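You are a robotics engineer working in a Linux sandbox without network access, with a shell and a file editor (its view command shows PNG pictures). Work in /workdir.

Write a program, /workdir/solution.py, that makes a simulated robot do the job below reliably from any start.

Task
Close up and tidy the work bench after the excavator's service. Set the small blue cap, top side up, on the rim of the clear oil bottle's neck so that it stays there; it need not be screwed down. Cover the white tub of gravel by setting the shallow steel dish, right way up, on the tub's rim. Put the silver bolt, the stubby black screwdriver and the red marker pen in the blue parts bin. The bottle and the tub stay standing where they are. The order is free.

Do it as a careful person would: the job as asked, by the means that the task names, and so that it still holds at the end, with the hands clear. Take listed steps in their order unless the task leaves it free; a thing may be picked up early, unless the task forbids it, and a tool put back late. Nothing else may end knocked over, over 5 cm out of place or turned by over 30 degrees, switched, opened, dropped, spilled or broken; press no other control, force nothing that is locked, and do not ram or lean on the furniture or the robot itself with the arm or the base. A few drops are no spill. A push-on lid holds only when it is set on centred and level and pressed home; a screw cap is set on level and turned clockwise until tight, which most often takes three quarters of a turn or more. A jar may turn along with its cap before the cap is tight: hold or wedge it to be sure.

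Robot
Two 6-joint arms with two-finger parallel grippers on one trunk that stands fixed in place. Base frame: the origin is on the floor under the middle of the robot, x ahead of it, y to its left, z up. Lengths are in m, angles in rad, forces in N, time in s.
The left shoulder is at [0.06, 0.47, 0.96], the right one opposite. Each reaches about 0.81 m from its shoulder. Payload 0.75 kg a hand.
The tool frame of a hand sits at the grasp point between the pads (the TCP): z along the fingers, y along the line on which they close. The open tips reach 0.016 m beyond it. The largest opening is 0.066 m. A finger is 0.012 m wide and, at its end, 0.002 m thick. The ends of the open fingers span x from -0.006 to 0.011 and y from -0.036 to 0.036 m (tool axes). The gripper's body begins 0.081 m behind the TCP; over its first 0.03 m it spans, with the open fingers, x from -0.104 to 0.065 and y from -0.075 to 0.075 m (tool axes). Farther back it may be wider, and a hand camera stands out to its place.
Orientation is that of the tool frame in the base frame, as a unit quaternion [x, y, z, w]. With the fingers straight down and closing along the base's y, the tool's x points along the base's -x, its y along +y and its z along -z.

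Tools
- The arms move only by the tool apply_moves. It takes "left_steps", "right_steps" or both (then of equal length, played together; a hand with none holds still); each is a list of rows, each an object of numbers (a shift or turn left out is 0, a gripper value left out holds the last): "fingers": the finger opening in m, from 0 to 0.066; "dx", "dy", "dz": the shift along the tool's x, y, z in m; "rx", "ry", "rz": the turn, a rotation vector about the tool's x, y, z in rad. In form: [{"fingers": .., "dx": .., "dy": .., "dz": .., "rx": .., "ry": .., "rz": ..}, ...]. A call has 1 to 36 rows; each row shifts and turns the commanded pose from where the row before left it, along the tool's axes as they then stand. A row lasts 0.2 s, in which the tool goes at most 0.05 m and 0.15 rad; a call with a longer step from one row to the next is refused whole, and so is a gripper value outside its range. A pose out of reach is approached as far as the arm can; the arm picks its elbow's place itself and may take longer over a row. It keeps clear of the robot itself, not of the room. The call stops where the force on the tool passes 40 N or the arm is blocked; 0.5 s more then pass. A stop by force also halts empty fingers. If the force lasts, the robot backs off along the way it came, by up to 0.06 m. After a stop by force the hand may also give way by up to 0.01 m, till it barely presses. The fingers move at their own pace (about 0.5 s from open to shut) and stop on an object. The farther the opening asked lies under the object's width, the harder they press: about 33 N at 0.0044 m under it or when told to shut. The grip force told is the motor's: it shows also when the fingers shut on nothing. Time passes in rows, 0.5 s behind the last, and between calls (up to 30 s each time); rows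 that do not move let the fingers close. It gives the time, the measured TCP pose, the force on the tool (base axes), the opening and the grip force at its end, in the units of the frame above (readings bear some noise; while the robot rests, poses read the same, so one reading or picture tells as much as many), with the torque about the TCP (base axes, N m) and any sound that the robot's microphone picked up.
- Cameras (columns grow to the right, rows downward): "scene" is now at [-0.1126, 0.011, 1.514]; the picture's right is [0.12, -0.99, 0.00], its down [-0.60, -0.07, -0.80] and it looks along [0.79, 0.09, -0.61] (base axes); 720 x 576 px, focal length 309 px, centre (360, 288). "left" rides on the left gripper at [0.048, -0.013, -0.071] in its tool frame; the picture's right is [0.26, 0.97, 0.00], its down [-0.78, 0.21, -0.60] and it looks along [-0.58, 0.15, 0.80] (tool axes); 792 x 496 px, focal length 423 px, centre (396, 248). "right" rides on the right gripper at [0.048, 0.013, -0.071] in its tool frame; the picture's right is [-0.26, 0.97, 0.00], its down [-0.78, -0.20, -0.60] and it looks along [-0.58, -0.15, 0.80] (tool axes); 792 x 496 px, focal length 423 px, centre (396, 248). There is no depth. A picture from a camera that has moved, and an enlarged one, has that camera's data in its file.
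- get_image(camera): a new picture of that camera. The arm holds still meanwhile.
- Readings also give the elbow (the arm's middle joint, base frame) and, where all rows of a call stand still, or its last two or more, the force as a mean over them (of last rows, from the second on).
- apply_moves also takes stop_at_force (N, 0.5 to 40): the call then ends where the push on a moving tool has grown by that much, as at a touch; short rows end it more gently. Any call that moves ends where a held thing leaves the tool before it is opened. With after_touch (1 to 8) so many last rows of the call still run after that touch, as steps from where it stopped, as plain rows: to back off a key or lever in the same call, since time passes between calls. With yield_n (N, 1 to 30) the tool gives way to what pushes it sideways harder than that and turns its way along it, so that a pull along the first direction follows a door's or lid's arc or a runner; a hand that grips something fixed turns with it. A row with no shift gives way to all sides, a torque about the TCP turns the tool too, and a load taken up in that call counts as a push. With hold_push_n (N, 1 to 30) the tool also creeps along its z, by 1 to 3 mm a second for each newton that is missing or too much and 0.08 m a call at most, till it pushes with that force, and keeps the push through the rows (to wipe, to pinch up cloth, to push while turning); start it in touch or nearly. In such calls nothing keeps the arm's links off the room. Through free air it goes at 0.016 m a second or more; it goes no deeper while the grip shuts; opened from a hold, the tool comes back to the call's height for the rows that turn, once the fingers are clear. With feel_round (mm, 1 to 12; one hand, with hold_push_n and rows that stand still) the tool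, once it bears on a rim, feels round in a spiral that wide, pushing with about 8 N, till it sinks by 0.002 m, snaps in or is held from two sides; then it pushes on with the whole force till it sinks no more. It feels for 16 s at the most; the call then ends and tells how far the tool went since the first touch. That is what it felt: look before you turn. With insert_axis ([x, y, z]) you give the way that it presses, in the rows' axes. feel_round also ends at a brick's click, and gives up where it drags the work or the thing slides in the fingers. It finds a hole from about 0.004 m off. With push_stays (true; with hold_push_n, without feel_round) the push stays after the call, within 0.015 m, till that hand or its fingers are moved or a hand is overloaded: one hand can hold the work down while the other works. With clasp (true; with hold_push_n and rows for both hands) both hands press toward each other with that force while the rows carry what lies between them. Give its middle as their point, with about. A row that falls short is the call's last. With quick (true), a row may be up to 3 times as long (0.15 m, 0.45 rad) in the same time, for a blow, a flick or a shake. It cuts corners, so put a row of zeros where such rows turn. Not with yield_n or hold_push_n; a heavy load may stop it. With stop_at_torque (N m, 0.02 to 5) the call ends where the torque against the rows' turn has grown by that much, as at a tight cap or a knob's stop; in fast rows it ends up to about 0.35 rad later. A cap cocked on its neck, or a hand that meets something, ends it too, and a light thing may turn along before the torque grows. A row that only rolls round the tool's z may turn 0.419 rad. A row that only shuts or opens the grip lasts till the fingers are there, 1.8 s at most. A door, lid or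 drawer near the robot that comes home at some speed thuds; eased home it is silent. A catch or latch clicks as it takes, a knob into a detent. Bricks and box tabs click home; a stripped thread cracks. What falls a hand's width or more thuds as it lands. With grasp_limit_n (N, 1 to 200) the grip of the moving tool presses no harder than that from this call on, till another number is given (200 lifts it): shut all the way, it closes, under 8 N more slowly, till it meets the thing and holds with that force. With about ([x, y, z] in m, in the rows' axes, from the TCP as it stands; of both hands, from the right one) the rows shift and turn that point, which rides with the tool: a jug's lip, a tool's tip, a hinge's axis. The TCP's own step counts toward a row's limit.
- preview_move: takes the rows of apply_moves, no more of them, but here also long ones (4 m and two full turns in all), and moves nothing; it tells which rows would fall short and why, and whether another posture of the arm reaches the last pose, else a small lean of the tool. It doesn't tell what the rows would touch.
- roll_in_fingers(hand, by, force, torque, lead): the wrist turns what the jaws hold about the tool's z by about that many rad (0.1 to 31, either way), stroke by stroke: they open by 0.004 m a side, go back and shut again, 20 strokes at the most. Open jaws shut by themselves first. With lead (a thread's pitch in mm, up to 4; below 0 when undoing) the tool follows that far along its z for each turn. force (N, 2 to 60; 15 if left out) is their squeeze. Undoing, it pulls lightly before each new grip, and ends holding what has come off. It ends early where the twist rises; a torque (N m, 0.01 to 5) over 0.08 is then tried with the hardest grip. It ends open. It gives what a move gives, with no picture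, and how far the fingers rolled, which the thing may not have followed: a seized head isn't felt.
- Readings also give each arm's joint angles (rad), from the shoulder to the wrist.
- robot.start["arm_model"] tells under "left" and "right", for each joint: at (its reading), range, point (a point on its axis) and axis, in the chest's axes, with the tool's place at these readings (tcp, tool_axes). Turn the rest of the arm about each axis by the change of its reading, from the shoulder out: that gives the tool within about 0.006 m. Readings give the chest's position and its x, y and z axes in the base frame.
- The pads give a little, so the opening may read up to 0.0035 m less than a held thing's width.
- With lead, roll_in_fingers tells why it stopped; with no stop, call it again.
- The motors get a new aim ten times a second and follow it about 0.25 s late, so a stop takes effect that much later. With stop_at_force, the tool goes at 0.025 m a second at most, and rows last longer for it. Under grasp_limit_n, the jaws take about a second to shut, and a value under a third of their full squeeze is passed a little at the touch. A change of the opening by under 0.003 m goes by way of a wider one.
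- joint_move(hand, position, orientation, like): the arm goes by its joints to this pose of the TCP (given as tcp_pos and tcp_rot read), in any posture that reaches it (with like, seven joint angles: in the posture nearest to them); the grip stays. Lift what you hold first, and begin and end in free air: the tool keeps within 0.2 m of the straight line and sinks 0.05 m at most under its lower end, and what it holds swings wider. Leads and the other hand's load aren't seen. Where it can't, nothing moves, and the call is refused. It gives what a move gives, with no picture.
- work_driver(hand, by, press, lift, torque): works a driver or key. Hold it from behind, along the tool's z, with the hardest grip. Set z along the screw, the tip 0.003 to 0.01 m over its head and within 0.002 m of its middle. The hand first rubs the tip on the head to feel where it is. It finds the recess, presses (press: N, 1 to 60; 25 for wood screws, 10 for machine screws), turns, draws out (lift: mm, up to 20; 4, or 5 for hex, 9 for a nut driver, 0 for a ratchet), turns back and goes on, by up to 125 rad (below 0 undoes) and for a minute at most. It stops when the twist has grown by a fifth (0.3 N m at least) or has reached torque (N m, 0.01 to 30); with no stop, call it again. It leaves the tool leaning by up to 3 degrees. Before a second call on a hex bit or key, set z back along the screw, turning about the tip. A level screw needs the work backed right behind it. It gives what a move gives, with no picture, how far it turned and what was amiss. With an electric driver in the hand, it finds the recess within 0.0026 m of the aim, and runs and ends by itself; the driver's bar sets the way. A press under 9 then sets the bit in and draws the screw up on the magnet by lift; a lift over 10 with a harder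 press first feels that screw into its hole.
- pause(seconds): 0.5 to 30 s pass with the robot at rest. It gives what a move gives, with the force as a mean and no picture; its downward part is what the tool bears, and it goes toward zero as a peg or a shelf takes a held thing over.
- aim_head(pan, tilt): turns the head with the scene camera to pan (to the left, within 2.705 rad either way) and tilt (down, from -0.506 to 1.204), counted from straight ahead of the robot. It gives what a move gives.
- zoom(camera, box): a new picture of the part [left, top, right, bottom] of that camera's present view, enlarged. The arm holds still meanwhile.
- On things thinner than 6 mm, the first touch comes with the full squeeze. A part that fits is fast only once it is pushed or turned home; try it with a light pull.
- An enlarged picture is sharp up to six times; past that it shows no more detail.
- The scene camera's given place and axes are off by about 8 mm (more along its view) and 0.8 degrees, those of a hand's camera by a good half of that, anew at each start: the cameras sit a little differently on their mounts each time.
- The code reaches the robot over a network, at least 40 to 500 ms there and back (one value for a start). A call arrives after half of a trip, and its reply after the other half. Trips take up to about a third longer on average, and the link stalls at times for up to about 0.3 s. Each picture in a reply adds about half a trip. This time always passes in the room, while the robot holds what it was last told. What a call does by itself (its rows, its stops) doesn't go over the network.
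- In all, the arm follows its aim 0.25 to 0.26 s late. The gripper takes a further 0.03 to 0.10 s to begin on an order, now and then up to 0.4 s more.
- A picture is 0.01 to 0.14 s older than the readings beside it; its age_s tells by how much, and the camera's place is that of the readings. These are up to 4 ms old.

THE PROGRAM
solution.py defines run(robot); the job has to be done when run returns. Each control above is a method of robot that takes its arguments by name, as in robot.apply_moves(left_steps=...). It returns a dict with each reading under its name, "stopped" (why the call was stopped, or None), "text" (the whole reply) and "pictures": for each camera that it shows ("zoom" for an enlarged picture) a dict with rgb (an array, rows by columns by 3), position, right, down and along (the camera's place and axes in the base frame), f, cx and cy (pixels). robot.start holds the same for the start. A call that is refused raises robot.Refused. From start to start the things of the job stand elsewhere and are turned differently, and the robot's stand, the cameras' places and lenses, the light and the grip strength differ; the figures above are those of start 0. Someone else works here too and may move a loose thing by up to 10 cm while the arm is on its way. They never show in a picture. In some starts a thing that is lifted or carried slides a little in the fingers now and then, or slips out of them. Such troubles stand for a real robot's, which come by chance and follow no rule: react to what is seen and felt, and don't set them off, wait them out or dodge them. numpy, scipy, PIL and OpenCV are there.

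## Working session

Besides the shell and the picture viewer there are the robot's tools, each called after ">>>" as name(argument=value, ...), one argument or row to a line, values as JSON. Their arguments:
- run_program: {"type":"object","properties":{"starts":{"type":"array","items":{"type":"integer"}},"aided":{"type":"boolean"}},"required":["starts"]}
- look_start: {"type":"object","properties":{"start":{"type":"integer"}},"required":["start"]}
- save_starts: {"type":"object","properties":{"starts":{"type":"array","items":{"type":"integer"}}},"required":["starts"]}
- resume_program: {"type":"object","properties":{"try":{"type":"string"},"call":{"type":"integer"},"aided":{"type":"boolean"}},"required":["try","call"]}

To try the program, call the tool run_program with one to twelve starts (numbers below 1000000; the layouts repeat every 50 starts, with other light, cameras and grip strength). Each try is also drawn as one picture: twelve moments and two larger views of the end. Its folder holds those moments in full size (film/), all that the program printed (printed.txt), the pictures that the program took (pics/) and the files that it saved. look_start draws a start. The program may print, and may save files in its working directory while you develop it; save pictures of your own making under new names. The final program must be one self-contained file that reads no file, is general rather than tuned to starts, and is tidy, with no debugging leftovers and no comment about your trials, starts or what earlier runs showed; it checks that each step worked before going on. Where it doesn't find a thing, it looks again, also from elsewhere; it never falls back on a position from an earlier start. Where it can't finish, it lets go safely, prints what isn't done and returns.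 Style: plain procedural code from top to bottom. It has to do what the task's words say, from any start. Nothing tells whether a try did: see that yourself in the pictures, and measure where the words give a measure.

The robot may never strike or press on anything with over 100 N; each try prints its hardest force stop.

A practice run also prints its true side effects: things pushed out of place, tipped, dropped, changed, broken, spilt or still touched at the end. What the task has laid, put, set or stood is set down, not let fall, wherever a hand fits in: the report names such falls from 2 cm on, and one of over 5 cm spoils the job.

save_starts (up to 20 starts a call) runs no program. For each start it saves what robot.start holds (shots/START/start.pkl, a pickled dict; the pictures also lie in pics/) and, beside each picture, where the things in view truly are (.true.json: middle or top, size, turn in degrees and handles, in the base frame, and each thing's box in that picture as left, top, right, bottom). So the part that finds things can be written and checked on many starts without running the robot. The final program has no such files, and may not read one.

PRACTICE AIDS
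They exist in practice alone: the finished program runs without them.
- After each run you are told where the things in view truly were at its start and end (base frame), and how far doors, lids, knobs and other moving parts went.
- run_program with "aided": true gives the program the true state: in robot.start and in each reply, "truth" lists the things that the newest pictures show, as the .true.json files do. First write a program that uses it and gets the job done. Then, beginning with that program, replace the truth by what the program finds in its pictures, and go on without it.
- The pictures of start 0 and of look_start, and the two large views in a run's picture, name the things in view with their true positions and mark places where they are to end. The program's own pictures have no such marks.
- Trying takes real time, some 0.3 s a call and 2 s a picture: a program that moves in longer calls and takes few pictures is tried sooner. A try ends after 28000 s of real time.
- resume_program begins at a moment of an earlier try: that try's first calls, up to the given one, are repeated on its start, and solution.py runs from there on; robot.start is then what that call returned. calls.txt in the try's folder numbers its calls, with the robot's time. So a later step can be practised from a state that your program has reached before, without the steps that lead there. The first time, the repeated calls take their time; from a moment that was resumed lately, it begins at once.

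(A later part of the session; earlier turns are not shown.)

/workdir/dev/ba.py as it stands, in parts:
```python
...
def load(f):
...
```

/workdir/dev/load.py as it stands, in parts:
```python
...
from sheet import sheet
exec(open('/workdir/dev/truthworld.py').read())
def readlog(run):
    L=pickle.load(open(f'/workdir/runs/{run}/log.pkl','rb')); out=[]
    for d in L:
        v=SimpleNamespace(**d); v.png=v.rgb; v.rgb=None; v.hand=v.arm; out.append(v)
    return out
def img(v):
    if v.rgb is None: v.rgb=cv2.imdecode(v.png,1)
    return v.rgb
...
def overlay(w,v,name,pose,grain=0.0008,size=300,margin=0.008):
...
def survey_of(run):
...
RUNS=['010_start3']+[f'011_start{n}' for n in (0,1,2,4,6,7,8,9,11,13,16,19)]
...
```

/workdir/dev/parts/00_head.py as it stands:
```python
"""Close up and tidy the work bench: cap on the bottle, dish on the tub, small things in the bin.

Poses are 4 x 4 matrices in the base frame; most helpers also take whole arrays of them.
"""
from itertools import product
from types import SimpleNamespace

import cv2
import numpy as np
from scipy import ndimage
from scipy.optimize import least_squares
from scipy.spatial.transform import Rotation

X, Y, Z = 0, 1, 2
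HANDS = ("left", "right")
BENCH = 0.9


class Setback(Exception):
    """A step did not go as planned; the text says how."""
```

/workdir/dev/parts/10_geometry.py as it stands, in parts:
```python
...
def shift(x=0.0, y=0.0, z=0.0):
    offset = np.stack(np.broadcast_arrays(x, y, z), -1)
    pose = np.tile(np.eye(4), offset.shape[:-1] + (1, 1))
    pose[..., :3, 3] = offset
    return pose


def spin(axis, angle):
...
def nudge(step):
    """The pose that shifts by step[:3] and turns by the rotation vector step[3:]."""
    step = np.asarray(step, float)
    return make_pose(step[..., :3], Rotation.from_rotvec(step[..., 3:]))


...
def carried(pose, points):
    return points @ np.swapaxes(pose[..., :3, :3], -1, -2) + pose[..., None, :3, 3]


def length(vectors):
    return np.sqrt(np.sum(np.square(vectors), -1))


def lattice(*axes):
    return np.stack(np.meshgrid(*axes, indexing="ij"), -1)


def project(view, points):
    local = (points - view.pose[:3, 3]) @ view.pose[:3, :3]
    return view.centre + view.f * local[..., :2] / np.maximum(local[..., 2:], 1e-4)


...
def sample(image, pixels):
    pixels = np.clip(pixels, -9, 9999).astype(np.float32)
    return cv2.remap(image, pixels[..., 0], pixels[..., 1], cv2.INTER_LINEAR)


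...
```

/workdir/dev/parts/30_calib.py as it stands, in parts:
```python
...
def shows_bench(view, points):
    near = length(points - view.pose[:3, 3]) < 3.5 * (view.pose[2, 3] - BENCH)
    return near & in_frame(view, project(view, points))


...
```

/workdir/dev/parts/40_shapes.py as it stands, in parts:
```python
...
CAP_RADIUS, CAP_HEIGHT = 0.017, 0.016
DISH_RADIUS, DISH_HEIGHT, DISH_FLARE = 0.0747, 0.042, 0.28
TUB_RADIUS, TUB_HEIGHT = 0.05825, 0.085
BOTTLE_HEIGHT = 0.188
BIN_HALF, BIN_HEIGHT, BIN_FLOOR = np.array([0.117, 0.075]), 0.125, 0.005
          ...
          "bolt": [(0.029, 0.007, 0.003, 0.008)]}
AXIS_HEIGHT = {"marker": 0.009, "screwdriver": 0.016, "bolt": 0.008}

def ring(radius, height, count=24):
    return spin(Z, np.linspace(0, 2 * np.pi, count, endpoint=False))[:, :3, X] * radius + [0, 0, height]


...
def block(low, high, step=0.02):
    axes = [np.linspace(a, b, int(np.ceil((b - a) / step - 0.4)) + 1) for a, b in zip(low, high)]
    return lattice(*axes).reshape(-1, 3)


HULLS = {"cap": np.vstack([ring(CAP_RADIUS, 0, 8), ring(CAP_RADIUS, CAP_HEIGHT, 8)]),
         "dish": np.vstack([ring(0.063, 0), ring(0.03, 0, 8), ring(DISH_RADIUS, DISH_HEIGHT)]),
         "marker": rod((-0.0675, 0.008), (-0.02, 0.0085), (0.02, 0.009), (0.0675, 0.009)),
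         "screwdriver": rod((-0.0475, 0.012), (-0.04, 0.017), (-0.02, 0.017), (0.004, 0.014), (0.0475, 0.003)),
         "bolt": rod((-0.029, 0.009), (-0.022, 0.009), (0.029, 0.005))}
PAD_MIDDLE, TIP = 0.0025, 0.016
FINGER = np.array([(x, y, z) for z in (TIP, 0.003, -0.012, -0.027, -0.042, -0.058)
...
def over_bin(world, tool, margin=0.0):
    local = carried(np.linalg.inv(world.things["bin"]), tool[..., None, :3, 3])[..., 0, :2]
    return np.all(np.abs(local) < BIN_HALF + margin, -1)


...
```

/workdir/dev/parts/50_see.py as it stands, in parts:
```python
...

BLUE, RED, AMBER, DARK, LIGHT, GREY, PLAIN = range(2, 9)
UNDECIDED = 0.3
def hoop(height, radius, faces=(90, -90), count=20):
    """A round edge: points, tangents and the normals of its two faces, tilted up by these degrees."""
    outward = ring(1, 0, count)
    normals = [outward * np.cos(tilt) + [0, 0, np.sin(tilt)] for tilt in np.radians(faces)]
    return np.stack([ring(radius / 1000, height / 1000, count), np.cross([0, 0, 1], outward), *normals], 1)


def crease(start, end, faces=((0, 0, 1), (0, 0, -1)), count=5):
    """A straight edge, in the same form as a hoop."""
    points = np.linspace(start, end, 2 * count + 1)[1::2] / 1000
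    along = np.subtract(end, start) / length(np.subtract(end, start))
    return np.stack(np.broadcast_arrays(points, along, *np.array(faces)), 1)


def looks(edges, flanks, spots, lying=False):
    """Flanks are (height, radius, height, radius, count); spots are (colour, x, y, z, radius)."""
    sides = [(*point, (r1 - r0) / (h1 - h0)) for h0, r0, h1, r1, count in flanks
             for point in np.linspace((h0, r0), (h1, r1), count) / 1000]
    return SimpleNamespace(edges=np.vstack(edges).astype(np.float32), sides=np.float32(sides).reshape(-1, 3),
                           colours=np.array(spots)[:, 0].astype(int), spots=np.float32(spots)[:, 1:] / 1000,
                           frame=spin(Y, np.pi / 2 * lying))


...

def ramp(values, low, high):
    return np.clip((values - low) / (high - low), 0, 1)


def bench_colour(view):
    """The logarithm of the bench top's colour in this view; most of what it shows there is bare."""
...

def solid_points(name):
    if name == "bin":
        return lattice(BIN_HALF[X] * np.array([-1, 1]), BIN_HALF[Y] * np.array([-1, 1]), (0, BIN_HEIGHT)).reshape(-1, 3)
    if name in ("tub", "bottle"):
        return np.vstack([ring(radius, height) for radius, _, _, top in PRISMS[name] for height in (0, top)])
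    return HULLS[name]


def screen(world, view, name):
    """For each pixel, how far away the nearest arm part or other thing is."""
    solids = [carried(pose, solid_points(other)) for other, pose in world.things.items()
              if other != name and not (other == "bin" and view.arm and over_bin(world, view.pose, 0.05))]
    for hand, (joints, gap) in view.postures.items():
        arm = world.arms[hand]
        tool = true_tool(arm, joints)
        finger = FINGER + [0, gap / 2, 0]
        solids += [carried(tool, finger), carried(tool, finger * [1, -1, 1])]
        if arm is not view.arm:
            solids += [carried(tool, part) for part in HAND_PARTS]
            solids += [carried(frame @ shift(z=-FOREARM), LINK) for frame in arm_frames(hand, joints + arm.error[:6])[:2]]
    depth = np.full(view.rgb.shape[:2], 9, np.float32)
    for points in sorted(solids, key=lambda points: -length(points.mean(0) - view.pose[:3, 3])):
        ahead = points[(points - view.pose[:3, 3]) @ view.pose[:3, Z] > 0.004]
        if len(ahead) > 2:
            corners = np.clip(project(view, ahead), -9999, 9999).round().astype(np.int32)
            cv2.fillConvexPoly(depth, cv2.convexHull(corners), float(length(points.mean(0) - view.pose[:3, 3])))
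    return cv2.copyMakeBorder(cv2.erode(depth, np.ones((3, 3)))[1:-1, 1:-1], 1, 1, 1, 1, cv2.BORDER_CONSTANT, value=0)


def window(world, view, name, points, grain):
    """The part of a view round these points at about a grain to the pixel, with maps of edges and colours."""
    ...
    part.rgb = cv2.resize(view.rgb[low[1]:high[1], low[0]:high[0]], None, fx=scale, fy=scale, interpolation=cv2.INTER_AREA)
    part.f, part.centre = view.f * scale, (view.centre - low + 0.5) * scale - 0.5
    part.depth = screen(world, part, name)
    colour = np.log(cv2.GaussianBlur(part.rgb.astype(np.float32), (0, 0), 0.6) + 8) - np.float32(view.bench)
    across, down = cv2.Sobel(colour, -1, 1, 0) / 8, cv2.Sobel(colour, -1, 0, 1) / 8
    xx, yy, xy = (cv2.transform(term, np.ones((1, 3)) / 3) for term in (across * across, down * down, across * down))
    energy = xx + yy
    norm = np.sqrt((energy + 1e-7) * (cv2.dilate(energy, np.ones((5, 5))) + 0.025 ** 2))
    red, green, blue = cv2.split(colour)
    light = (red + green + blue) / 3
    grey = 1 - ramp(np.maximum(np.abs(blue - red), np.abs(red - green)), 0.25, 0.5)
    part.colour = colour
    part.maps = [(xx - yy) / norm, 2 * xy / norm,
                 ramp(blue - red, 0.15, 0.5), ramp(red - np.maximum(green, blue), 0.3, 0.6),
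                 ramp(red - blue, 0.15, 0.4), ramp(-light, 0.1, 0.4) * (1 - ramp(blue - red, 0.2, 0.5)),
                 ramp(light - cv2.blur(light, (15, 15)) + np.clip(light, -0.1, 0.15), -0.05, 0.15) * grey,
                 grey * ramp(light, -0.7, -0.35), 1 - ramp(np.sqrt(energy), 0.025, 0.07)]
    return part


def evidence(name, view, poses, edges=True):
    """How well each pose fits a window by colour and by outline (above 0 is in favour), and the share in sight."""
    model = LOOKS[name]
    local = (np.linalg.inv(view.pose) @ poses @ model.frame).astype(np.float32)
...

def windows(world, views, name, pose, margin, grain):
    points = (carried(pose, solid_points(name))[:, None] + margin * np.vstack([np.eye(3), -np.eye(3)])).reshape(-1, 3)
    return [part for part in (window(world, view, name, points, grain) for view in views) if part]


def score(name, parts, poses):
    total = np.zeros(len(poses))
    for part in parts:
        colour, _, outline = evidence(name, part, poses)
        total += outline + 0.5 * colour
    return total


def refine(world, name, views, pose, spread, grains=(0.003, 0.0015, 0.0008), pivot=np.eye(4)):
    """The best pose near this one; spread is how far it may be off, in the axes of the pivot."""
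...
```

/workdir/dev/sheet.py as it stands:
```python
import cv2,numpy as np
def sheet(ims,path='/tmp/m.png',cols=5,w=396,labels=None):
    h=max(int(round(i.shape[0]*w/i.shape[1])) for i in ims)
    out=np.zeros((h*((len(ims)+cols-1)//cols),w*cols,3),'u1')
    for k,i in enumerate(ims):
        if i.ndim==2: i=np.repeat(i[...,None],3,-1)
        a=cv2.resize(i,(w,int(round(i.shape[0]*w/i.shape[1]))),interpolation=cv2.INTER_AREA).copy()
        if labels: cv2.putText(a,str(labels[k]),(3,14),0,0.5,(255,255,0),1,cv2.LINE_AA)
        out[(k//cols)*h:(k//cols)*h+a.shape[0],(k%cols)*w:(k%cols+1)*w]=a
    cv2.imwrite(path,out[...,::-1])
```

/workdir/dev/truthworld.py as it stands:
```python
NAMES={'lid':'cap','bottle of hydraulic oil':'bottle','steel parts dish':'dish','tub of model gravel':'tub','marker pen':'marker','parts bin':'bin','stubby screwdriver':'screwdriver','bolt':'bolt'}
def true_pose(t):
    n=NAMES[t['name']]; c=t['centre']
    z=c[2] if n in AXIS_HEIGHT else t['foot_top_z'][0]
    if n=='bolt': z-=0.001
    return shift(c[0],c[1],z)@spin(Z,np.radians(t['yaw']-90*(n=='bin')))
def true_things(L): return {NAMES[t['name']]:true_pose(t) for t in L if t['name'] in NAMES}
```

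```bash
cd /workdir/dev; python - <<'E'
s=open('parts/50_see.py').read()
a=s.index('def looks('); b=s.index('def ramp(')
s=s[:a]+'''def looks(grain, edges, flanks, spots, lying=False):
    """Flanks are (height, radius, height, radius, count). Spots are (colour, x, y, z, way toward the camera)."""
    sides = [(*point, (r1 - r0) / (h1 - h0)) for h0, r0, h1, r1, count in flanks
             for point in np.linspace((h0, r0), (h1, r1), count) / 1000]
    return SimpleNamespace(edges=np.vstack(edges).astype(np.float32), sides=np.float32(sides).reshape(-1, 3),
                           colours=np.array(spots)[:, 0].astype(int), spots=np.float32(spots)[:, 1:] / 1000,
                           grain=grain / 1000, frame=spin(Y, np.pi / 2 * lying))


def bin_looks(a=115.5, b=72.5, a0=112.5, b0=70.5, top=125):
    down = (0, 0, -1)
    edges = [crease((-a, -b, top), (-a, b, top), count=9), crease((111, -60, 63.5), (111, 60, 63.5), count=9)]
    for side in (1, -1):
        edges += [crease((-a, side * b, top), (a, side * b, top), count=12),
                  crease((-a0, side * b0, 0), (a0, side * b0, 0), (down, (0, side, 0)), 8),
                  crease((side * a0, -b0, 0), (side * a0, b0, 0), (down, (side, 0, 0)))]
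        edges += [crease((end * a0, side * b0, 0), (end * a, side * b, top), ((end, 0, 0), (0, side, 0)))
                  for end in (1, -1)]
    spots = [(BLUE, x, y, z, 0) for x in (-100, 0, 100) for y, z in ((-68, 110), (68, 110), (-60, 15), (60, 15))]
    return looks(8, edges, [], [(BLUE, 0, 0, 40, 0), (BLUE, -110, 0, 110, 0)] + spots)


TOP, BOTTOM, BAND = (0, 90), (0, -90), (0, 0)
LOOKS = {
    "bin": bin_looks(),
    "tub": looks(5, [hoop(85, 58.4, count=40), hoop(0, 49.7, BOTTOM, 24)], [(10, 51.3, 75, 57, 5)],
                 [(WHITE, 0, 0, *spot) for spot in ((70, 0), (25, 52), (55, 55), (80, -50))]),
    "dish": looks(5, [hoop(41.5, 74.9, count=48), hoop(14, 62.3, (155, 155), 28), hoop(5, 65.6, BOTTOM, 12)], [],
                  [(WHITE, 0, 0, *spot) for spot in ((30, 0), (14, -40), (30, -68), (42, 50))]
                  + [(WHITE, *point, 0) for point in ring(55, 40, 4)]),
    "bottle": looks(3.5, [hoop(171.6, 17.1, count=24), hoop(188, 14, count=6), hoop(5, 33, BOTTOM, 12)],
                    [(15, 32.7, 110, 32.7, 6), (140, 28, 160, 18, 2)],
                    [(AMBER, 0, 0, *spot) for spot in ((100, 0), (90, -15), (12, 32))]
                    + [(BLUE, *point, 0) for point in ring(16, 171.5, 5)]),
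    "cap": looks(3, [hoop(15.7, 16.6, TOP, 28), hoop(0, 16.5, BOTTOM, 28)], [(4, 17.2, 12, 17.2, 2)],
                 [(BLUE, 0, 0, 16, 0), (BLUE, 0, 0, 6, 16)] + [(BLUE, *point, 0) for point in ring(11, 16, 4)]
                 + [(OTHER, *point, 0) for point in ring(32, 8, 4)]),
    "marker": looks(4, [hoop(-67.5, 7.8, BOTTOM, 10), hoop(-59.7, 8.5, BAND, 10), hoop(18.8, 8.7, BAND, 10),
                        hoop(67.7, 7, TOP, 10)], [(-56, 8.5, 14, 8.5, 9), (26, 8.8, 62, 9.2, 5)],
                    [(WHITE, 0, 0, place, 8.5) for place in (0, -25, -50, 12)]
                    + [(RED, 0, 0, place, 8.5) for place in (-64, 26, 44, 60)], lying=True),
    "screwdriver": looks(3.5, [hoop(-43.2, 15, BAND, 14), hoop(3.1, 12.9, TOP, 14), hoop(32.4, 1.5, BAND, 4)],
                         [(-40, 17.6, -22, 17.5, 5), (-17, 16.5, -8, 14.2, 3), (9, 1.7, 30, 1.7, 4), (36, 2.2, 43, 1.6, 2)],
                         [(DARK, 0, 0, place, 13) for place in (-2, -14, -26, -38)]
                         + [(GLINT, 0, 0, 14, 0), (GLINT, 0, 0, 26, 0), (BLACK, 0, 0, 39, 0)], lying=True),
    "bolt": looks(2.5, [hoop(-28.3, 8.4, BOTTOM, 12), hoop(-21.8, 8.4, TOP, 12), hoop(29.1, 4, TOP, 8)],
                  [(-16, 3.3, 25, 3.3, 9)],
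                  [(GLINT, 0, 0, place, 0) for place in (0, -14, 12, 23)]
                  + [(PLAIN, 6, y, place, 0) for y, place in ((-17, 5), (17, 5), (0, 40), (0, -44))], lying=True)}


'''+s[b:]
s=s.replace("BLUE, RED, AMBER, DARK, LIGHT, GREY, PLAIN = range(2, 9)","BLUE, OTHER, RED, AMBER, WHITE, DARK, GLINT, BLACK, PLAIN = range(2, 11)")
a=s.index('def solid_points('); b=s.index('    for hand, (joints, gap) in view.postures')
s=s[:a]+'''def screen(world, view, name):
    """For each pixel, how far away the nearest arm part or other thing is."""
    solids = [carried(pose, solid) for other, pose in world.things.items() if other != name
              for solid in (BIN_WALLS if other == "bin" else [HULLS[other]])]
'''+s[b:]
a=s.index('    red, green, blue = cv2.split'); b=s.index('    return part\n')
s=s[:a]+'''    red, green, blue = cv2.split(colour)
    light, warmth = (red + green + blue) / 3, red - blue
    relief = light - cv2.GaussianBlur(light, (0, 0), max(4, 0.003 / grain))
    neutral = 1 - ramp(np.abs(warmth - 0.05), 0.17, 0.3)
    part.maps = {0: (xx - yy) / norm, 1: 2 * xy / norm,
                 BLUE: ramp(-warmth, 0.08, 0.3),
                 OTHER: 1 - ramp(-warmth, 0.08, 0.3),
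                 RED: ramp(red - np.maximum(green, blue), 0.2, 0.45),
                 AMBER: ramp(warmth, 0.12, 0.25) * (1 - ramp(red - green, 0.3, 0.45)),
                 WHITE: neutral * np.maximum(ramp(warmth, 0, 0.08) * ramp(light, -0.45, -0.2), ramp(light, 0.15, 0.35)),
                 DARK: neutral * ramp(warmth, 0, 0.08) * ramp(-light, 0.05, 0.25),
                 GLINT: neutral * ramp(relief, 0.03, 0.17),
                 BLACK: ramp(-relief, 0.08, 0.3),
                 PLAIN: 1 - ramp(np.sqrt(energy), 0.03, 0.08)}
'''+s[b:]
s=s.replace("solid_points(name)","HULLS[name]")
s+='''def rating(world, name, views, pose):
    """How well a pose fits what is in sight of the thing, and how many whole views that amounts to."""
    total = share = 0.0
    for part in windows(world, views, name, pose, 0.02, LOOKS[name].grain / 3):
        colour, seen, outline = evidence(name, part, pose[None])
        total, share = total + outline[0] + 0.5 * colour[0], share + seen[0]
    return total / max(share, 0.5), share


def resting(name):
    return RESTING.get(name, np.eye(4))


def slide(world, name, views, pose, spread):
    """Refine the pose of a thing that lies or stands still: it can only shift sideways and turn."""
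    grain, reach = LOOKS[name].grain, HULLS[name][:, X].max()
    turn = 0 if name in ROUND else spread / reach
    grains = [max(spread, grain / 2), max(spread / 2, grain / 3), grain / 4]
    return refine(world, name, views, pose, [spread, spread, 0, 0, 0, turn], grains, np.linalg.inv(resting(name)))


def support(world, places):
    """The height of what a small thing would lie on at these places."""
    if "bin" not in world.things:
        return np.full(len(places), BENCH)
    return BENCH + BIN_FLOOR * over_bin(world, shift(*places.T))


def guesses(world, name, view, around, reach, count=4):
    """The few poses within reach of a point that fit this view best."""
    model, step = LOOKS[name], 1.3 * LOOKS[name].grain
    places = lattice(*(np.arange(max(middle - reach, low), min(middle + reach, high), step)
                       for middle, (low, high) in zip(around, BENCH_SPAN)), BENCH).reshape(-1, 3)
    places = places[shows_bench(view, places)]
    part = window(world, view, name, np.vstack([places[::7], places[::7] + [0, 0, HULLS[name][:, Z].max()]]), model.grain)
    if part is None:
        return []
    places[:, Z] = BENCH if name == "bin" else support(world, places)
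    keys = places + [0, 0, resting(name)[2, 3] + model.spots[0, Z] * (name not in RESTING)]
    pixels = project(part, keys)
    places = places[(sample(part.maps[model.colours[0]], pixels) > 0.3) & (sample(part.depth, pixels) > length(keys - part.pose[:3, 3]))]
    turns = 1 if name in ROUND else int(4 * HULLS[name][:, X].max() / model.grain)
    poses = (shift(*places.T)[:, None] @ (spin(Z, np.arange(turns) * 2 * np.pi / turns) @ resting(name))).reshape(-1, 4, 4)
    if not len(poses):
        return []
    colours = np.concatenate([evidence(name, part, poses[first:first + 20000], False)[0] for first in range(0, len(poses), 20000)])
    poses = poses[np.argsort(-colours)[:4000]]
    poses, best = poses[np.argsort(-score(name, [part], poses))], []
    while len(poses) and len(best) < count:
        best.append(poses[0])
        poses = poses[(length(poses[:, :3, 3] - poses[0, :3, 3]) > 4 * step) | (poses[:, :3, X] @ poses[0, :3, X] < 0.5)]
    return best


'''
open('parts/50_see.py','w').write(s)

s=open('parts/40_shapes.py').read()
s=s.replace('''AXIS_HEIGHT = {"marker": 0.009, "screwdriver": 0.016, "bolt": 0.008}''','''ROUND = ("cap", "dish", "tub", "bottle")
# How the long things lie on a level surface.
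RESTING = {"marker": shift(z=0.009), "screwdriver": shift(z=0.013) @ spin(Y, 0.11), "bolt": shift(z=0.0073) @ spin(Y, 0.065)}''')
s=s.replace('''"dish": np.vstack([ring(0.063, 0), ring(0.03, 0, 8), ring(DISH_RADIUS, DISH_HEIGHT)]),''','''"dish": np.vstack([ring(0.045, 0, 12), ring(0.065, DISH_FOOT), ring(DISH_RADIUS, DISH_HEIGHT)]),
         "tub": np.vstack([ring(0.05, 0), ring(TUB_RADIUS, TUB_HEIGHT)]),
         "bottle": np.vstack([ring(0.033, 0), ring(0.033, 0.13), ring(0.014, BOTTLE_HEIGHT)]),
         "bin": block((*-BIN_HALF, 0), (*BIN_HALF, BIN_HEIGHT), 0.1),''')
s=s.replace("DISH_RADIUS, DISH_HEIGHT, DISH_FLARE = 0.0747, 0.042, 0.28","DISH_RADIUS, DISH_HEIGHT, DISH_FOOT, DISH_FLARE = 0.0747, 0.042, 0.01, 0.28")
s=s.replace('''PAD_MIDDLE, TIP =''','''BIN_WALLS = [block((x, y, 0), (x + 0.077, y, BIN_HEIGHT), 0.1) for x in (-0.116, -0.039, 0.039) for y in (-0.073, 0.073)]
BIN_WALLS += [block((x, -0.073, 0), (x, 0.073, top), 0.1) for x, top in ((-0.115, BIN_HEIGHT), (0.112, 0.064))]
PAD_MIDDLE, TIP =''')
open('parts/40_shapes.py','w').write(s)
s=open('parts/00_head.py').read()
s=s.replace("BENCH = 0.9\n","BENCH = 0.9\nBENCH_SPAN = ((0.15, 0.85), (-0.75, 0.75))\n")
open('parts/00_head.py','w').write(s)
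s=open('parts/10_geometry.py').read()
s=s.replace('''    pixels = np.clip(pixels, -9, 9999).astype(np.float32)
    return cv2.remap(image, pixels[..., 0], pixels[..., 1], cv2.INTER_LINEAR)''','''    """An image's values at a list or a table of pixels; zero outside it."""
    pixels = np.clip(pixels, -9, 9999).astype(np.float32)
    if pixels.ndim == 2:
        return ndimage.map_coordinates(image, pixels.T[::-1], order=1)
    return cv2.remap(image, pixels[..., 0], pixels[..., 1], cv2.INTER_LINEAR)''')
open('parts/10_geometry.py','w').write(s)
s=open('truthworld.py').read()
s=s.replace('''z=c[2] if n in AXIS_HEIGHT else t['foot_top_z'][0]
    if n=='bolt': z-=0.001
    return shift(c[0],c[1],z)@spin(Z,np.radians(t['yaw']-90*(n=='bin')))''','''return shift(c[0],c[1],t['foot_top_z'][0])@spin(Z,np.radians(t['yaw']-90*(n=='bin')))@resting(n)''')
open('truthworld.py','w').write(s)
E
cat > find1.py <<'E'
exec(open('/workdir/dev/load.py').read())
A=pickle.load(open('/workdir/dev/aligned.pkl','rb'))
for r in RUNS[int(sys.argv[1])::2]:
    w,V=survey_of(r); w.things={}; line=r[4:]; 
    for n in LOOKS:
        t0=time.time(); G=guesses(w,n,V[0],(.5,0),1); t1=time.time()
        G=[slide(w,n,V[:1],g,LOOKS[n].grain) for g in G]
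        R=np.array([rating(w,n,V[:1],g) for g in G]); RA=np.array([rating(w,n,V,g) for g in G]); t2=time.time()
        T=A[r].get(n); ok=np.array([T is not None and length(g[:2,3]-T[:2,3])<.008 and (n in ROUND or g[:3,0]@T[:3,0]>.9) for g in G])
        f=lambda m:'%5.2f/%5.2f'%(R[m,0].max(),RA[m,0].max()) if m.any() else '  -  /  -  '
        line+=f' |{n[:4]} {f(ok)} x{f(~ok)}'
        if T is not None: w.things[n]=G[int(np.flatnonzero(ok)[0])] if ok.any() else T
        if r==RUNS[0]: print(n,'%.2f %.2f'%(t1-t0,t2-t1),end='; ')
    print(line,flush=True)
E
(python find1.py 0 > /tmp/a & python find1.py 1 > /tmp/b; wait); cat /tmp/a /tmp/b
```

```text
bin 0.30 0.54; tub 0.07 0.55; dish 0.09 0.59; bottle 0.15 0.53; cap 0.14 0.37; marker 0.41 0.42; screwdriver 0.79 0.32; bolt 1.89 0.38; start3 |bin  0.55/ 0.56 x 0.52/ 0.45 |tub  0.60/ 0.40 x 0.18/-0.10 |dish  0.60/ 0.52 x 0.26/ 0.24 |bott  0.41/ 0.38 x 0.14/-0.12 |cap  0.74/ 0.63 x 0.28/ 0.06 |mark  0.75/ 0.69 x 0.30/ 0.25 |scre  0.39/ 0.39 x 0.19/-0.25 |bolt  0.46/ 0.45 x 0.36/ 0.16
start1 |bin  0.51/ 0.45 x 0.46/ 0.44 |tub  0.53/ 0.39 x 0.20/ 0.06 |dish  0.51/ 0.50 x 0.24/ 0.02 |bott  0.42/ 0.33 x 0.17/-0.30 |cap  0.72/ 0.66 x 0.28/ 0.06 |mark  0.70/ 0.59 x 0.31/ 0.31 |scre  0.50/ 0.41 x 0.20/ 0.10 |bolt  0.29/ 0.24 x 0.28/-0.10
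start4 |bin  0.55/ 0.57 x 0.43/ 0.39 |tub  0.59/ 0.33 x 0.13/-0.10 |dish  0.56/ 0.49 x 0.24/ 0.00 |bott  0.41/ 0.24 x 0.18/-0.25 |cap  0.73/ 0.67 x 0.18/ 0.02 |mark  0.60/ 0.55 x 0.47/ 0.31 |scre  0.41/ 0.27 x 0.22/ 0.05 |bolt  0.51/ 0.37 x 0.30/ 0.15
start7 |bin  0.59/ 0.59 x 0.44/ 0.42 |tub  0.62/ 0.40 x 0.22/ 0.02 |dish  0.57/ 0.47 x 0.27/ 0.11 |bott  0.31/ 0.32 x 0.14/-0.31 |cap  0.70/ 0.59 x 0.37/ 0.15 |mark  0.64/ 0.58 x 0.27/ 0.25 |scre  0.55/ 0.31 x 0.21/-0.04 |bolt  0.51/ 0.49 x 0.43/ 0.23
start9 |bin  0.57/ 0.52 x 0.48/ 0.43 |tub  0.61/ 0.47 x 0.14/-0.08 |dish  0.55/ 0.53 x 0.23/ 0.24 |bott  0.37/ 0.37 x 0.25/-0.21 |cap  0.73/ 0.69 x 0.26/ 0.07 |mark  0.68/ 0.66 x 0.29/ 0.30 |scre   -  /  -   x 0.21/-0.04 |bolt  0.45/ 0.37 x 0.35/ 0.19
start13 |bin  0.64/ 0.53 x 0.50/ 0.43 |tub  0.43/ 0.41 x 0.27/ 0.07 |dish  0.54/ 0.42 x 0.16/-0.02 |bott  0.28/ 0.28 x 0.18/-0.20 |cap  0.74/ 0.65 x 0.24/-0.06 |mark  0.67/ 0.69 x 0.31/ 0.33 |scre   -  /  -   x 0.21/ 0.06 |bolt  0.48/ 0.48 x 0.27/-0.08
start19 |bin  0.60/ 0.58 x 0.48/ 0.40 |tub  0.53/ 0.34 x 0.23/-0.01 |dish  0.53/ 0.51 x 0.21/ 0.04 |bott   -  /  -   x 0.20/-0.28 |cap  0.73/ 0.67 x 0.21/-0.05 |mark  0.65/ 0.62 x 0.33/ 0.28 |scre  0.51/ 0.33 x 0.21/ 0.07 |bolt  0.49/ 0.32 x 0.26/-0.11
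start0 |bin  0.54/ 0.54 x 0.47/ 0.46 |tub  0.50/ 0.31 x 0.24/ 0.02 |dish  0.47/ 0.48 x 0.19/ 0.06 |bott  0.34/ 0.28 x 0.19/-0.28 |cap  0.75/ 0.66 x 0.15/ 0.05 |mark  0.54/ 0.61 x 0.18/-0.18 |scre  0.40/ 0.35 x 0.23/-0.05 |bolt   -  /  -   x 0.26/-0.12
start2 |bin  0.64/ 0.44 x 0.48/ 0.36 |tub  0.64/ 0.37 x 0.20/-0.01 |dish  0.55/ 0.44 x 0.18/-0.04 |bott  0.38/ 0.23 x 0.19/-0.19 |cap  0.77/ 0.63 x 0.15/-0.14 |mark  0.71/ 0.62 x 0.27/ 0.24 |scre  0.51/ 0.43 x 0.20/-0.03 |bolt   -  /  -   x 0.24/-0.02
start6 |bin  0.44/ 0.32 x 0.34/ 0.14 |tub  0.54/ 0.26 x 0.24/ 0.05 |dish  0.53/ 0.49 x 0.29/ 0.05 |bott  0.39/ 0.24 x 0.19/-0.28 |cap  0.71/ 0.70 x 0.25/ 0.05 |mark  0.65/ 0.61 x 0.32/ 0.28 |scre  0.50/ 0.36 x 0.18/-0.02 |bolt  0.46/ 0.40 x 0.30/ 0.11
start8 |bin  0.47/ 0.43 x 0.43/ 0.38 |tub  0.67/ 0.57 x 0.10/-0.05 |dish  0.64/ 0.52 x 0.26/ 0.01 |bott  0.44/ 0.37 x 0.18/-0.18 |cap  0.74/ 0.60 x 0.24/-0.07 |mark  0.70/ 0.61 x 0.28/ 0.24 |scre  0.53/ 0.41 x 0.40/ 0.05 |bolt  0.47/ 0.52 x 0.23/-0.10
start11 |bin  0.72/ 0.54 x 0.55/ 0.44 |tub  0.63/ 0.40 x 0.25/ 0.10 |dish  0.51/ 0.43 x 0.20/-0.07 |bott  0.35/ 0.29 x 0.20/-0.23 |cap  0.73/ 0.61 x 0.25/-0.05 |mark  0.70/ 0.61 x 0.35/ 0.30 |scre  0.52/ 0.38 x 0.21/ 0.03 |bolt  0.51/ 0.46 x 0.22/-0.14
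start16 |bin  0.61/ 0.53 x 0.48/ 0.42 |tub  0.48/ 0.42 x 0.29/ 0.03 |dish  0.56/ 0.43 x 0.29/ 0.12 |bott  0.26/ 0.31 x 0.19/-0.26 |cap  0.71/ 0.64 x 0.39/ 0.10 |mark  0.65/ 0.60 x 0.35/ 0.22 |scre  0.50/ 0.34 x 0.20/ 0.03 |bolt   -  /  -   x 0.28/ 0.15
```

```bash
cd /workdir/dev; cat > find2.py <<'E'
exec(open('/workdir/dev/load.py').read())
A=pickle.load(open('/workdir/dev/aligned.pkl','rb')); ims=[]
for r,n in (('0','bolt'),('2','bolt'),('16','bolt'),('9','screwdriver'),('13','screwdriver'),('19','bottle')):
    r='011_start'+r; w,V=survey_of(r); w.things=A[r]
    T=A[r][n].copy()
    if n in RESTING: T[2,3]=BENCH; T=T@resting(n)
    im,c,sh,o=overlay(w,V[0],n,T,LOOKS[n].grain/3,260,.03); ims.append(im)
    P=windows(w,V[:1],n,T,.03,LOOKS[n].grain)[0]; c2,_,o2=evidence(n,P,T[None])
    print(r,n,T[:2,3],'col %.2f share %.2f out %.2f coarse col %.2f out %.2f'%(c,sh,o,c2[0],o2[0]),DEBUG[6],rating(w,n,V,T))
sheet(ims,cols=6,w=260)
E
python find2.py
```

```text
011_start0 bolt [0.415 0.036] col 0.42 share 1.00 out 0.14 coarse col 0.26 out 0.15 [[0.997 1.    1.    1.    1.    1.    0.006 0.041]] (np.float64(0.41059007434480443), np.float64(3.4477272727272728))
011_start2 bolt [ 0.395 -0.138] col 0.50 share 1.00 out 0.20 coarse col 0.33 out 0.04 [[1.    1.    1.    1.    1.    0.495 0.937 0.244]] (np.float64(0.4000314107881027), np.float64(6.109615384615385))
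011_start16 bolt [0.456 0.092] col 0.45 share 1.00 out 0.03 coarse col 0.26 out 0.09 [[0.881 1.    0.851 0.798 1.    1.    0.113 0.407]] (np.float64(0.3873037570057061), np.float64(5.95))
011_start9 screwdriver [0.341 0.008] col 0.14 share 1.00 out 0.21 coarse col 0.18 out 0.16 [[0.546 1.    1.    0.876 0.12  0.342 0.894]] (np.float64(0.31877177238631715), np.float64(3.5172727272727276))
011_start13 screwdriver [0.435 0.062] col 0.35 share 1.00 out 0.18 coarse col 0.17 out 0.17 [[1.    1.    1.    1.    0.    0.233 0.454]] (np.float64(0.3433552389154348), np.float64(5.75))
011_start19 bottle [ 0.586 -0.254] col 0.23 share 1.00 out 0.28 coarse col -0.00 out 0.13 [[1.    1.    1.    0.    0.633 0.002 0.149 0.209]] (np.float64(0.36966310943444547), np.float64(5.400829562594268))
```

View /tmp/m.png

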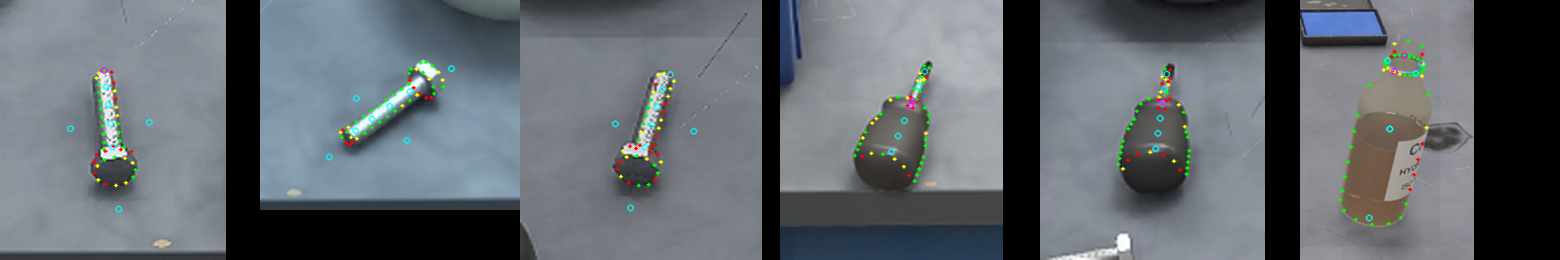

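```bash
cd /workdir/dev; python - <<'E'
s=open('parts/50_see.py').read()
a=s.index('def guesses(')
s=s[:a]+'''def distinct(poses, apart, count):
    """The first few poses that differ from each other in place or heading."""
    kept = []
    while len(poses) and len(kept) < count:
        kept.append(poses[0])
        poses = poses[(length(poses[:, :3, 3] - poses[0, :3, 3]) > apart) | (poses[:, :3, X] @ poses[0, :3, X] < 0.8)]
    return np.array(kept)


def guesses(world, name, view, around, reach):
    """The few poses within reach of a point that fit this view best."""
    model, step, size = LOOKS[name], 1.3 * LOOKS[name].grain, HULLS[name].max(0)
    places = lattice(*(np.arange(max(middle - reach, low), min(middle + reach, high), step)
                       for middle, (low, high) in zip(around, BENCH_SPAN)), BENCH).reshape(-1, 3)
    places = places[shows_bench(view, places)]
    coarse, fine = (window(world, view, name, widened(places[::11], size.max()), grain)
                    for grain in (model.grain, model.grain / 2))
    if coarse is None:
        return []
    if name in PORTABLE:
        places[:, Z] = support(world, places)
    keys = places + carried(resting(name) @ model.frame, model.spots[:1, :3])
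    pixels = project(coarse, keys)
    places = places[(sample(coarse.maps[model.colours[0]], pixels) > 0.3)
                    & (sample(coarse.depth, pixels) > length(keys - view.pose[:3, 3]))]
    if not len(places):
        return []
    turns = 1 if name in ROUND else int(4 * size[X] / model.grain)
    poses = shift(*places.T)[:, None] @ (spin(Z, np.arange(turns) * 2 * np.pi / turns) @ resting(name))
    poses = poses.reshape(-1, 4, 4)
    colours = [evidence(name, coarse, batch, False)[0] for batch in np.array_split(poses, len(poses) // 20000 + 1)]
    poses = poses[np.argsort(-np.concatenate(colours))[:8000]]
    poses = distinct(poses[np.argsort(-score(name, [coarse], poses))], 2 * step, 100)
    jitter = world.random.normal(size=(60, 6)) * level_spread(name, 0.6 * step)
    poses = (poses[:, None] @ (np.linalg.inv(resting(name)) @ nudge(jitter) @ resting(name))).reshape(-1, 4, 4)
    return distinct(poses[np.argsort(-score(name, [fine], poses))], 4 * step, 3)


'''
s=s.replace('''def windows(world, views, name, pose, margin, grain):
    points = (carried(pose, HULLS[name])[:, None] + margin * np.vstack([np.eye(3), -np.eye(3)])).reshape(-1, 3)
''','''def widened(points, margin):
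    return (points[:, None] + margin * np.vstack([np.eye(3), -np.eye(3)[:2]])).reshape(-1, 3)


def windows(world, views, name, pose, margin, grain):
    points = widened(carried(pose, HULLS[name]), margin)
''')
s=s.replace('''    grain, reach = LOOKS[name].grain, HULLS[name][:, X].max()
    turn = 0 if name in ROUND else spread / reach
''','''    grain = LOOKS[name].grain
''').replace("[spread, spread, 0, 0, 0, turn], grains","level_spread(name, spread), grains")
s=s.replace('''def slide(''','''def level_spread(name, spread):
    return spread * np.array([1, 1, 0, 0, 0, (name not in ROUND) / HULLS[name][:, X].max()])


def slide(''')
s=s.replace('"bottle": looks(3.5','"bottle": looks(3').replace('"screwdriver": looks(3.5','"screwdriver": looks(3')
s=s.replace("((-17, 5), (17, 5), (0, 40), (0, -44))","((-17, 5), (17, 5), (0, 48), (0, -50))")
s=s.replace("(GLINT, 0, 0, 14, 0), (GLINT, 0, 0, 26, 0)","(GLINT, 0, 0, 19, 0), (GLINT, 0, 0, 28, 0)")
s=s.replace("for place in (-2, -14, -26, -38)]","for place in (-4, -15, -26, -37)]")
s=s.replace("[(BLUE, *point, 0) for point in ring(16, 171.5, 5)]","[(BLUE, 0, 0, 171, 16), (BLUE, 0, 0, 171, 15)]")
open('parts/50_see.py','w').write(s)
s=open('parts/40_shapes.py').read()
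s=s.replace('''ROUND = (''','''PORTABLE = ("marker", "screwdriver", "bolt", "dish", "cap")
ROUND = (''')
open('parts/40_shapes.py','w').write(s)
E
(python find1.py 0 > /tmp/a & python find1.py 1 > /tmp/b; wait); cat /tmp/a /tmp/b | cut -c1-400 | sed 's/|bin.*|bott/|bott/; s/|cap.*|scre/|scre/'
```

```text
bin 2.42 0.33; tub 0.17 0.38; dish 0.42 0.26; bottle 1.09 0.29; cap 0.61 0.18; marker 1.02 0.29; screwdriver 1.13 0.22; bolt 1.99 0.23; start3 |bott  0.51/ 0.40 x 0.26/-0.05 |scre  0.43/ 0.39 x 0.22/-0.02 |bolt  0.38/ 0.32 x 0.33/ 0.14
start1 |bott  0.53/ 0.40 x 0.30/-0.15 |scre  0.52/ 0.41 x 0.32/ 0.16 |bolt  0.30/ 0.28 x 0.39/ 0.28
start4 |bott  0.37/ 0.29 x 0.29/-0.19 |scre  0.43/ 0.26 x 0.29/ 0.08 |bolt  0.51/ 0.38 x 0.40/ 0.18
start7 |bott  0.31/ 0.39 x 0.26/-0.28 |scre  0.56/ 0.31 x 0.35/-0.15 |bolt  0.38/ 0.37 x 0.40/ 0.22
start9 |bott  0.43/ 0.40 x 0.37/-0.21 |scre  0.41/ 0.37 x 0.29/-0.09 |bolt  0.45/ 0.37 x 0.40/ 0.20
start13 |bott  0.34/ 0.37 x 0.29/-0.22 |scre  0.37/ 0.37 x 0.28/ 0.12 |bolt  0.48/ 0.47 x 0.35/-0.02
start19 |bott  0.38/ 0.38 x 0.20/-0.28 |scre  0.51/ 0.33 x 0.23/-0.16 |bolt  0.49/ 0.33 x 0.41/ 0.19
start0 |bott  0.42/ 0.31 x 0.19/-0.23 |scre  0.42/ 0.38 x 0.27/-0.02 |bolt  0.44/ 0.41 x 0.21/-0.17
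start2 |bott  0.47/ 0.28 x 0.38/-0.15 |scre  0.50/ 0.43 x 0.27/ 0.08 |bolt  0.41/ 0.29 x 0.39/ 0.27
start6 |bott  0.39/ 0.29 x 0.30/-0.19 |scre  0.52/ 0.38 x 0.26/-0.09 |bolt  0.46/ 0.42 x 0.36/ 0.15
start8 |bott  0.39/ 0.43 x 0.30/-0.06 |scre  0.55/ 0.43 x 0.38/ 0.04 |bolt  0.47/ 0.53 x 0.39/ 0.23
start11 |bott  0.39/ 0.34 x 0.19/-0.29 |scre  0.52/ 0.38 x 0.26/ 0.07 |bolt  0.52/ 0.47 x 0.34/-0.06
start16 |bott  0.32/ 0.35 x 0.21/-0.27 |scre  0.51/ 0.33 x 0.27/ 0.06 |bolt  0.47/ 0.46 x 0.26/-0.12
```

```bash
cd /workdir/dev; cat > /tmp/t.py <<'E'
exec(open('/workdir/dev/load.py').read())
np.set_printoptions(precision=2)
for r in RUNS[:5]:
    w,V=survey_of(r); B=np.array([v.bench for v in V]); print(r,'L',B.mean(1),'\n    b-r',B[:,2]-B[:,0])
L=readlog('010_start3'); o=[]
for v in L[15:]:
    img(v); b=bench_colour(v); o.append('-' if b is None else '%.1f/%.2f'%(b.mean(),b[2]-b[0])); v.rgb=None
print(' '.join(o))
E
python /tmp/t.py 2>&1 | grep -v Warn
```

```text
010_start3 L [5.03 5.05 5.26 4.7  5.2  5.12 5.2  5.13 5.09 5.   4.96 5.   5.04 4.95 4.94] 
    b-r [0.09 0.08 0.06 0.11 0.07 0.08 0.06 0.06 0.14 0.13 0.14 0.13 0.13 0.13 0.14]
011_start0 L [4.99 5.07 5.22 5.02 4.51 5.09 5.26 5.25 5.21 5.08 5.15 5.09 5.19 5.09 5.13] 
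    b-r [ 0.1   0.16  0.16  0.15  0.15  0.15  0.14  0.13  0.07  0.06  0.07 -0.02  0.04  0.05  0.05]
011_start1 L [5.04 4.89 4.97 4.86 4.81 4.98 5.12 5.04 5.04 5.   4.91 4.92 4.94 4.78 4.83] 
    b-r [ 0.12  0.01  0.01  0.02 -0.05  0.01 -0.01 -0.01  0.03  0.02  0.03  0.01  0.02  0.03  0.04]
011_start2 L [4.99 4.94 5.04 4.88 4.5  4.96 5.05 5.05 4.9  4.76 4.83 4.88 4.88 4.8  4.81] 
    b-r [0.25 0.08 0.09 0.11 0.1  0.09 0.07 0.07 0.08 0.09 0.08 0.02 0.08 0.1  0.08]
011_start4 L [5.21 5.16 5.27 4.94 5.03 5.21 5.23 5.21 5.24 5.21 5.07 5.18 5.11 5.05 5.11] 
    b-r [-0.03  0.05  0.04  0.05  0.05  0.04  0.04  0.03  0.05  0.04  0.05  0.03  0.05  0.03  0.05]
5.0/0.08 5.0/0.08 4.9/0.08 4.9/0.10 4.9/0.08 4.9/0.08 4.7/0.01 5.0/0.09 4.7/-0.01 5.1/0.09 4.7/0.00 5.0/0.09 4.9/0.07 5.2/0.09 5.2/0.08 5.1/0.08 5.1/0.08 5.2/0.06 5.1/0.05 5.0/0.06 5.0/0.08 5.0/0.07 5.0/0.05 5.2/0.04 5.1/0.40 - 5.2/0.05 4.6/0.02 - 5.2/0.01 4.5/0.08 - - - - - 5.1/0.07 5.2/0.07 5.1/0.08 5.0/0.08 5.1/0.07 5.2/0.08 5.0/0.08 5.2/0.08 4.5/0.08 4.5/0.07 4.4/0.08 - - 4.9/0.15 5.0/0.14 5.0/0.11 4.8/0.05 4.8/0.03 4.8/0.08 4.9/0.05 5.0/0.09 5.0/0.09 5.0/0.08 5.0/0.01 5.0/0.08 5.0/0.07 5.0/0.06 4.9/0.07 5.0/0.07 5.0/0.11 4.9/0.14 5.1/0.14 5.1/0.15 5.0/0.14 4.9/0.15 5.0/0.15 4.9/0.14 5.1/0.14 5.1/0.10 5.0/0.15 5.0/0.10
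```

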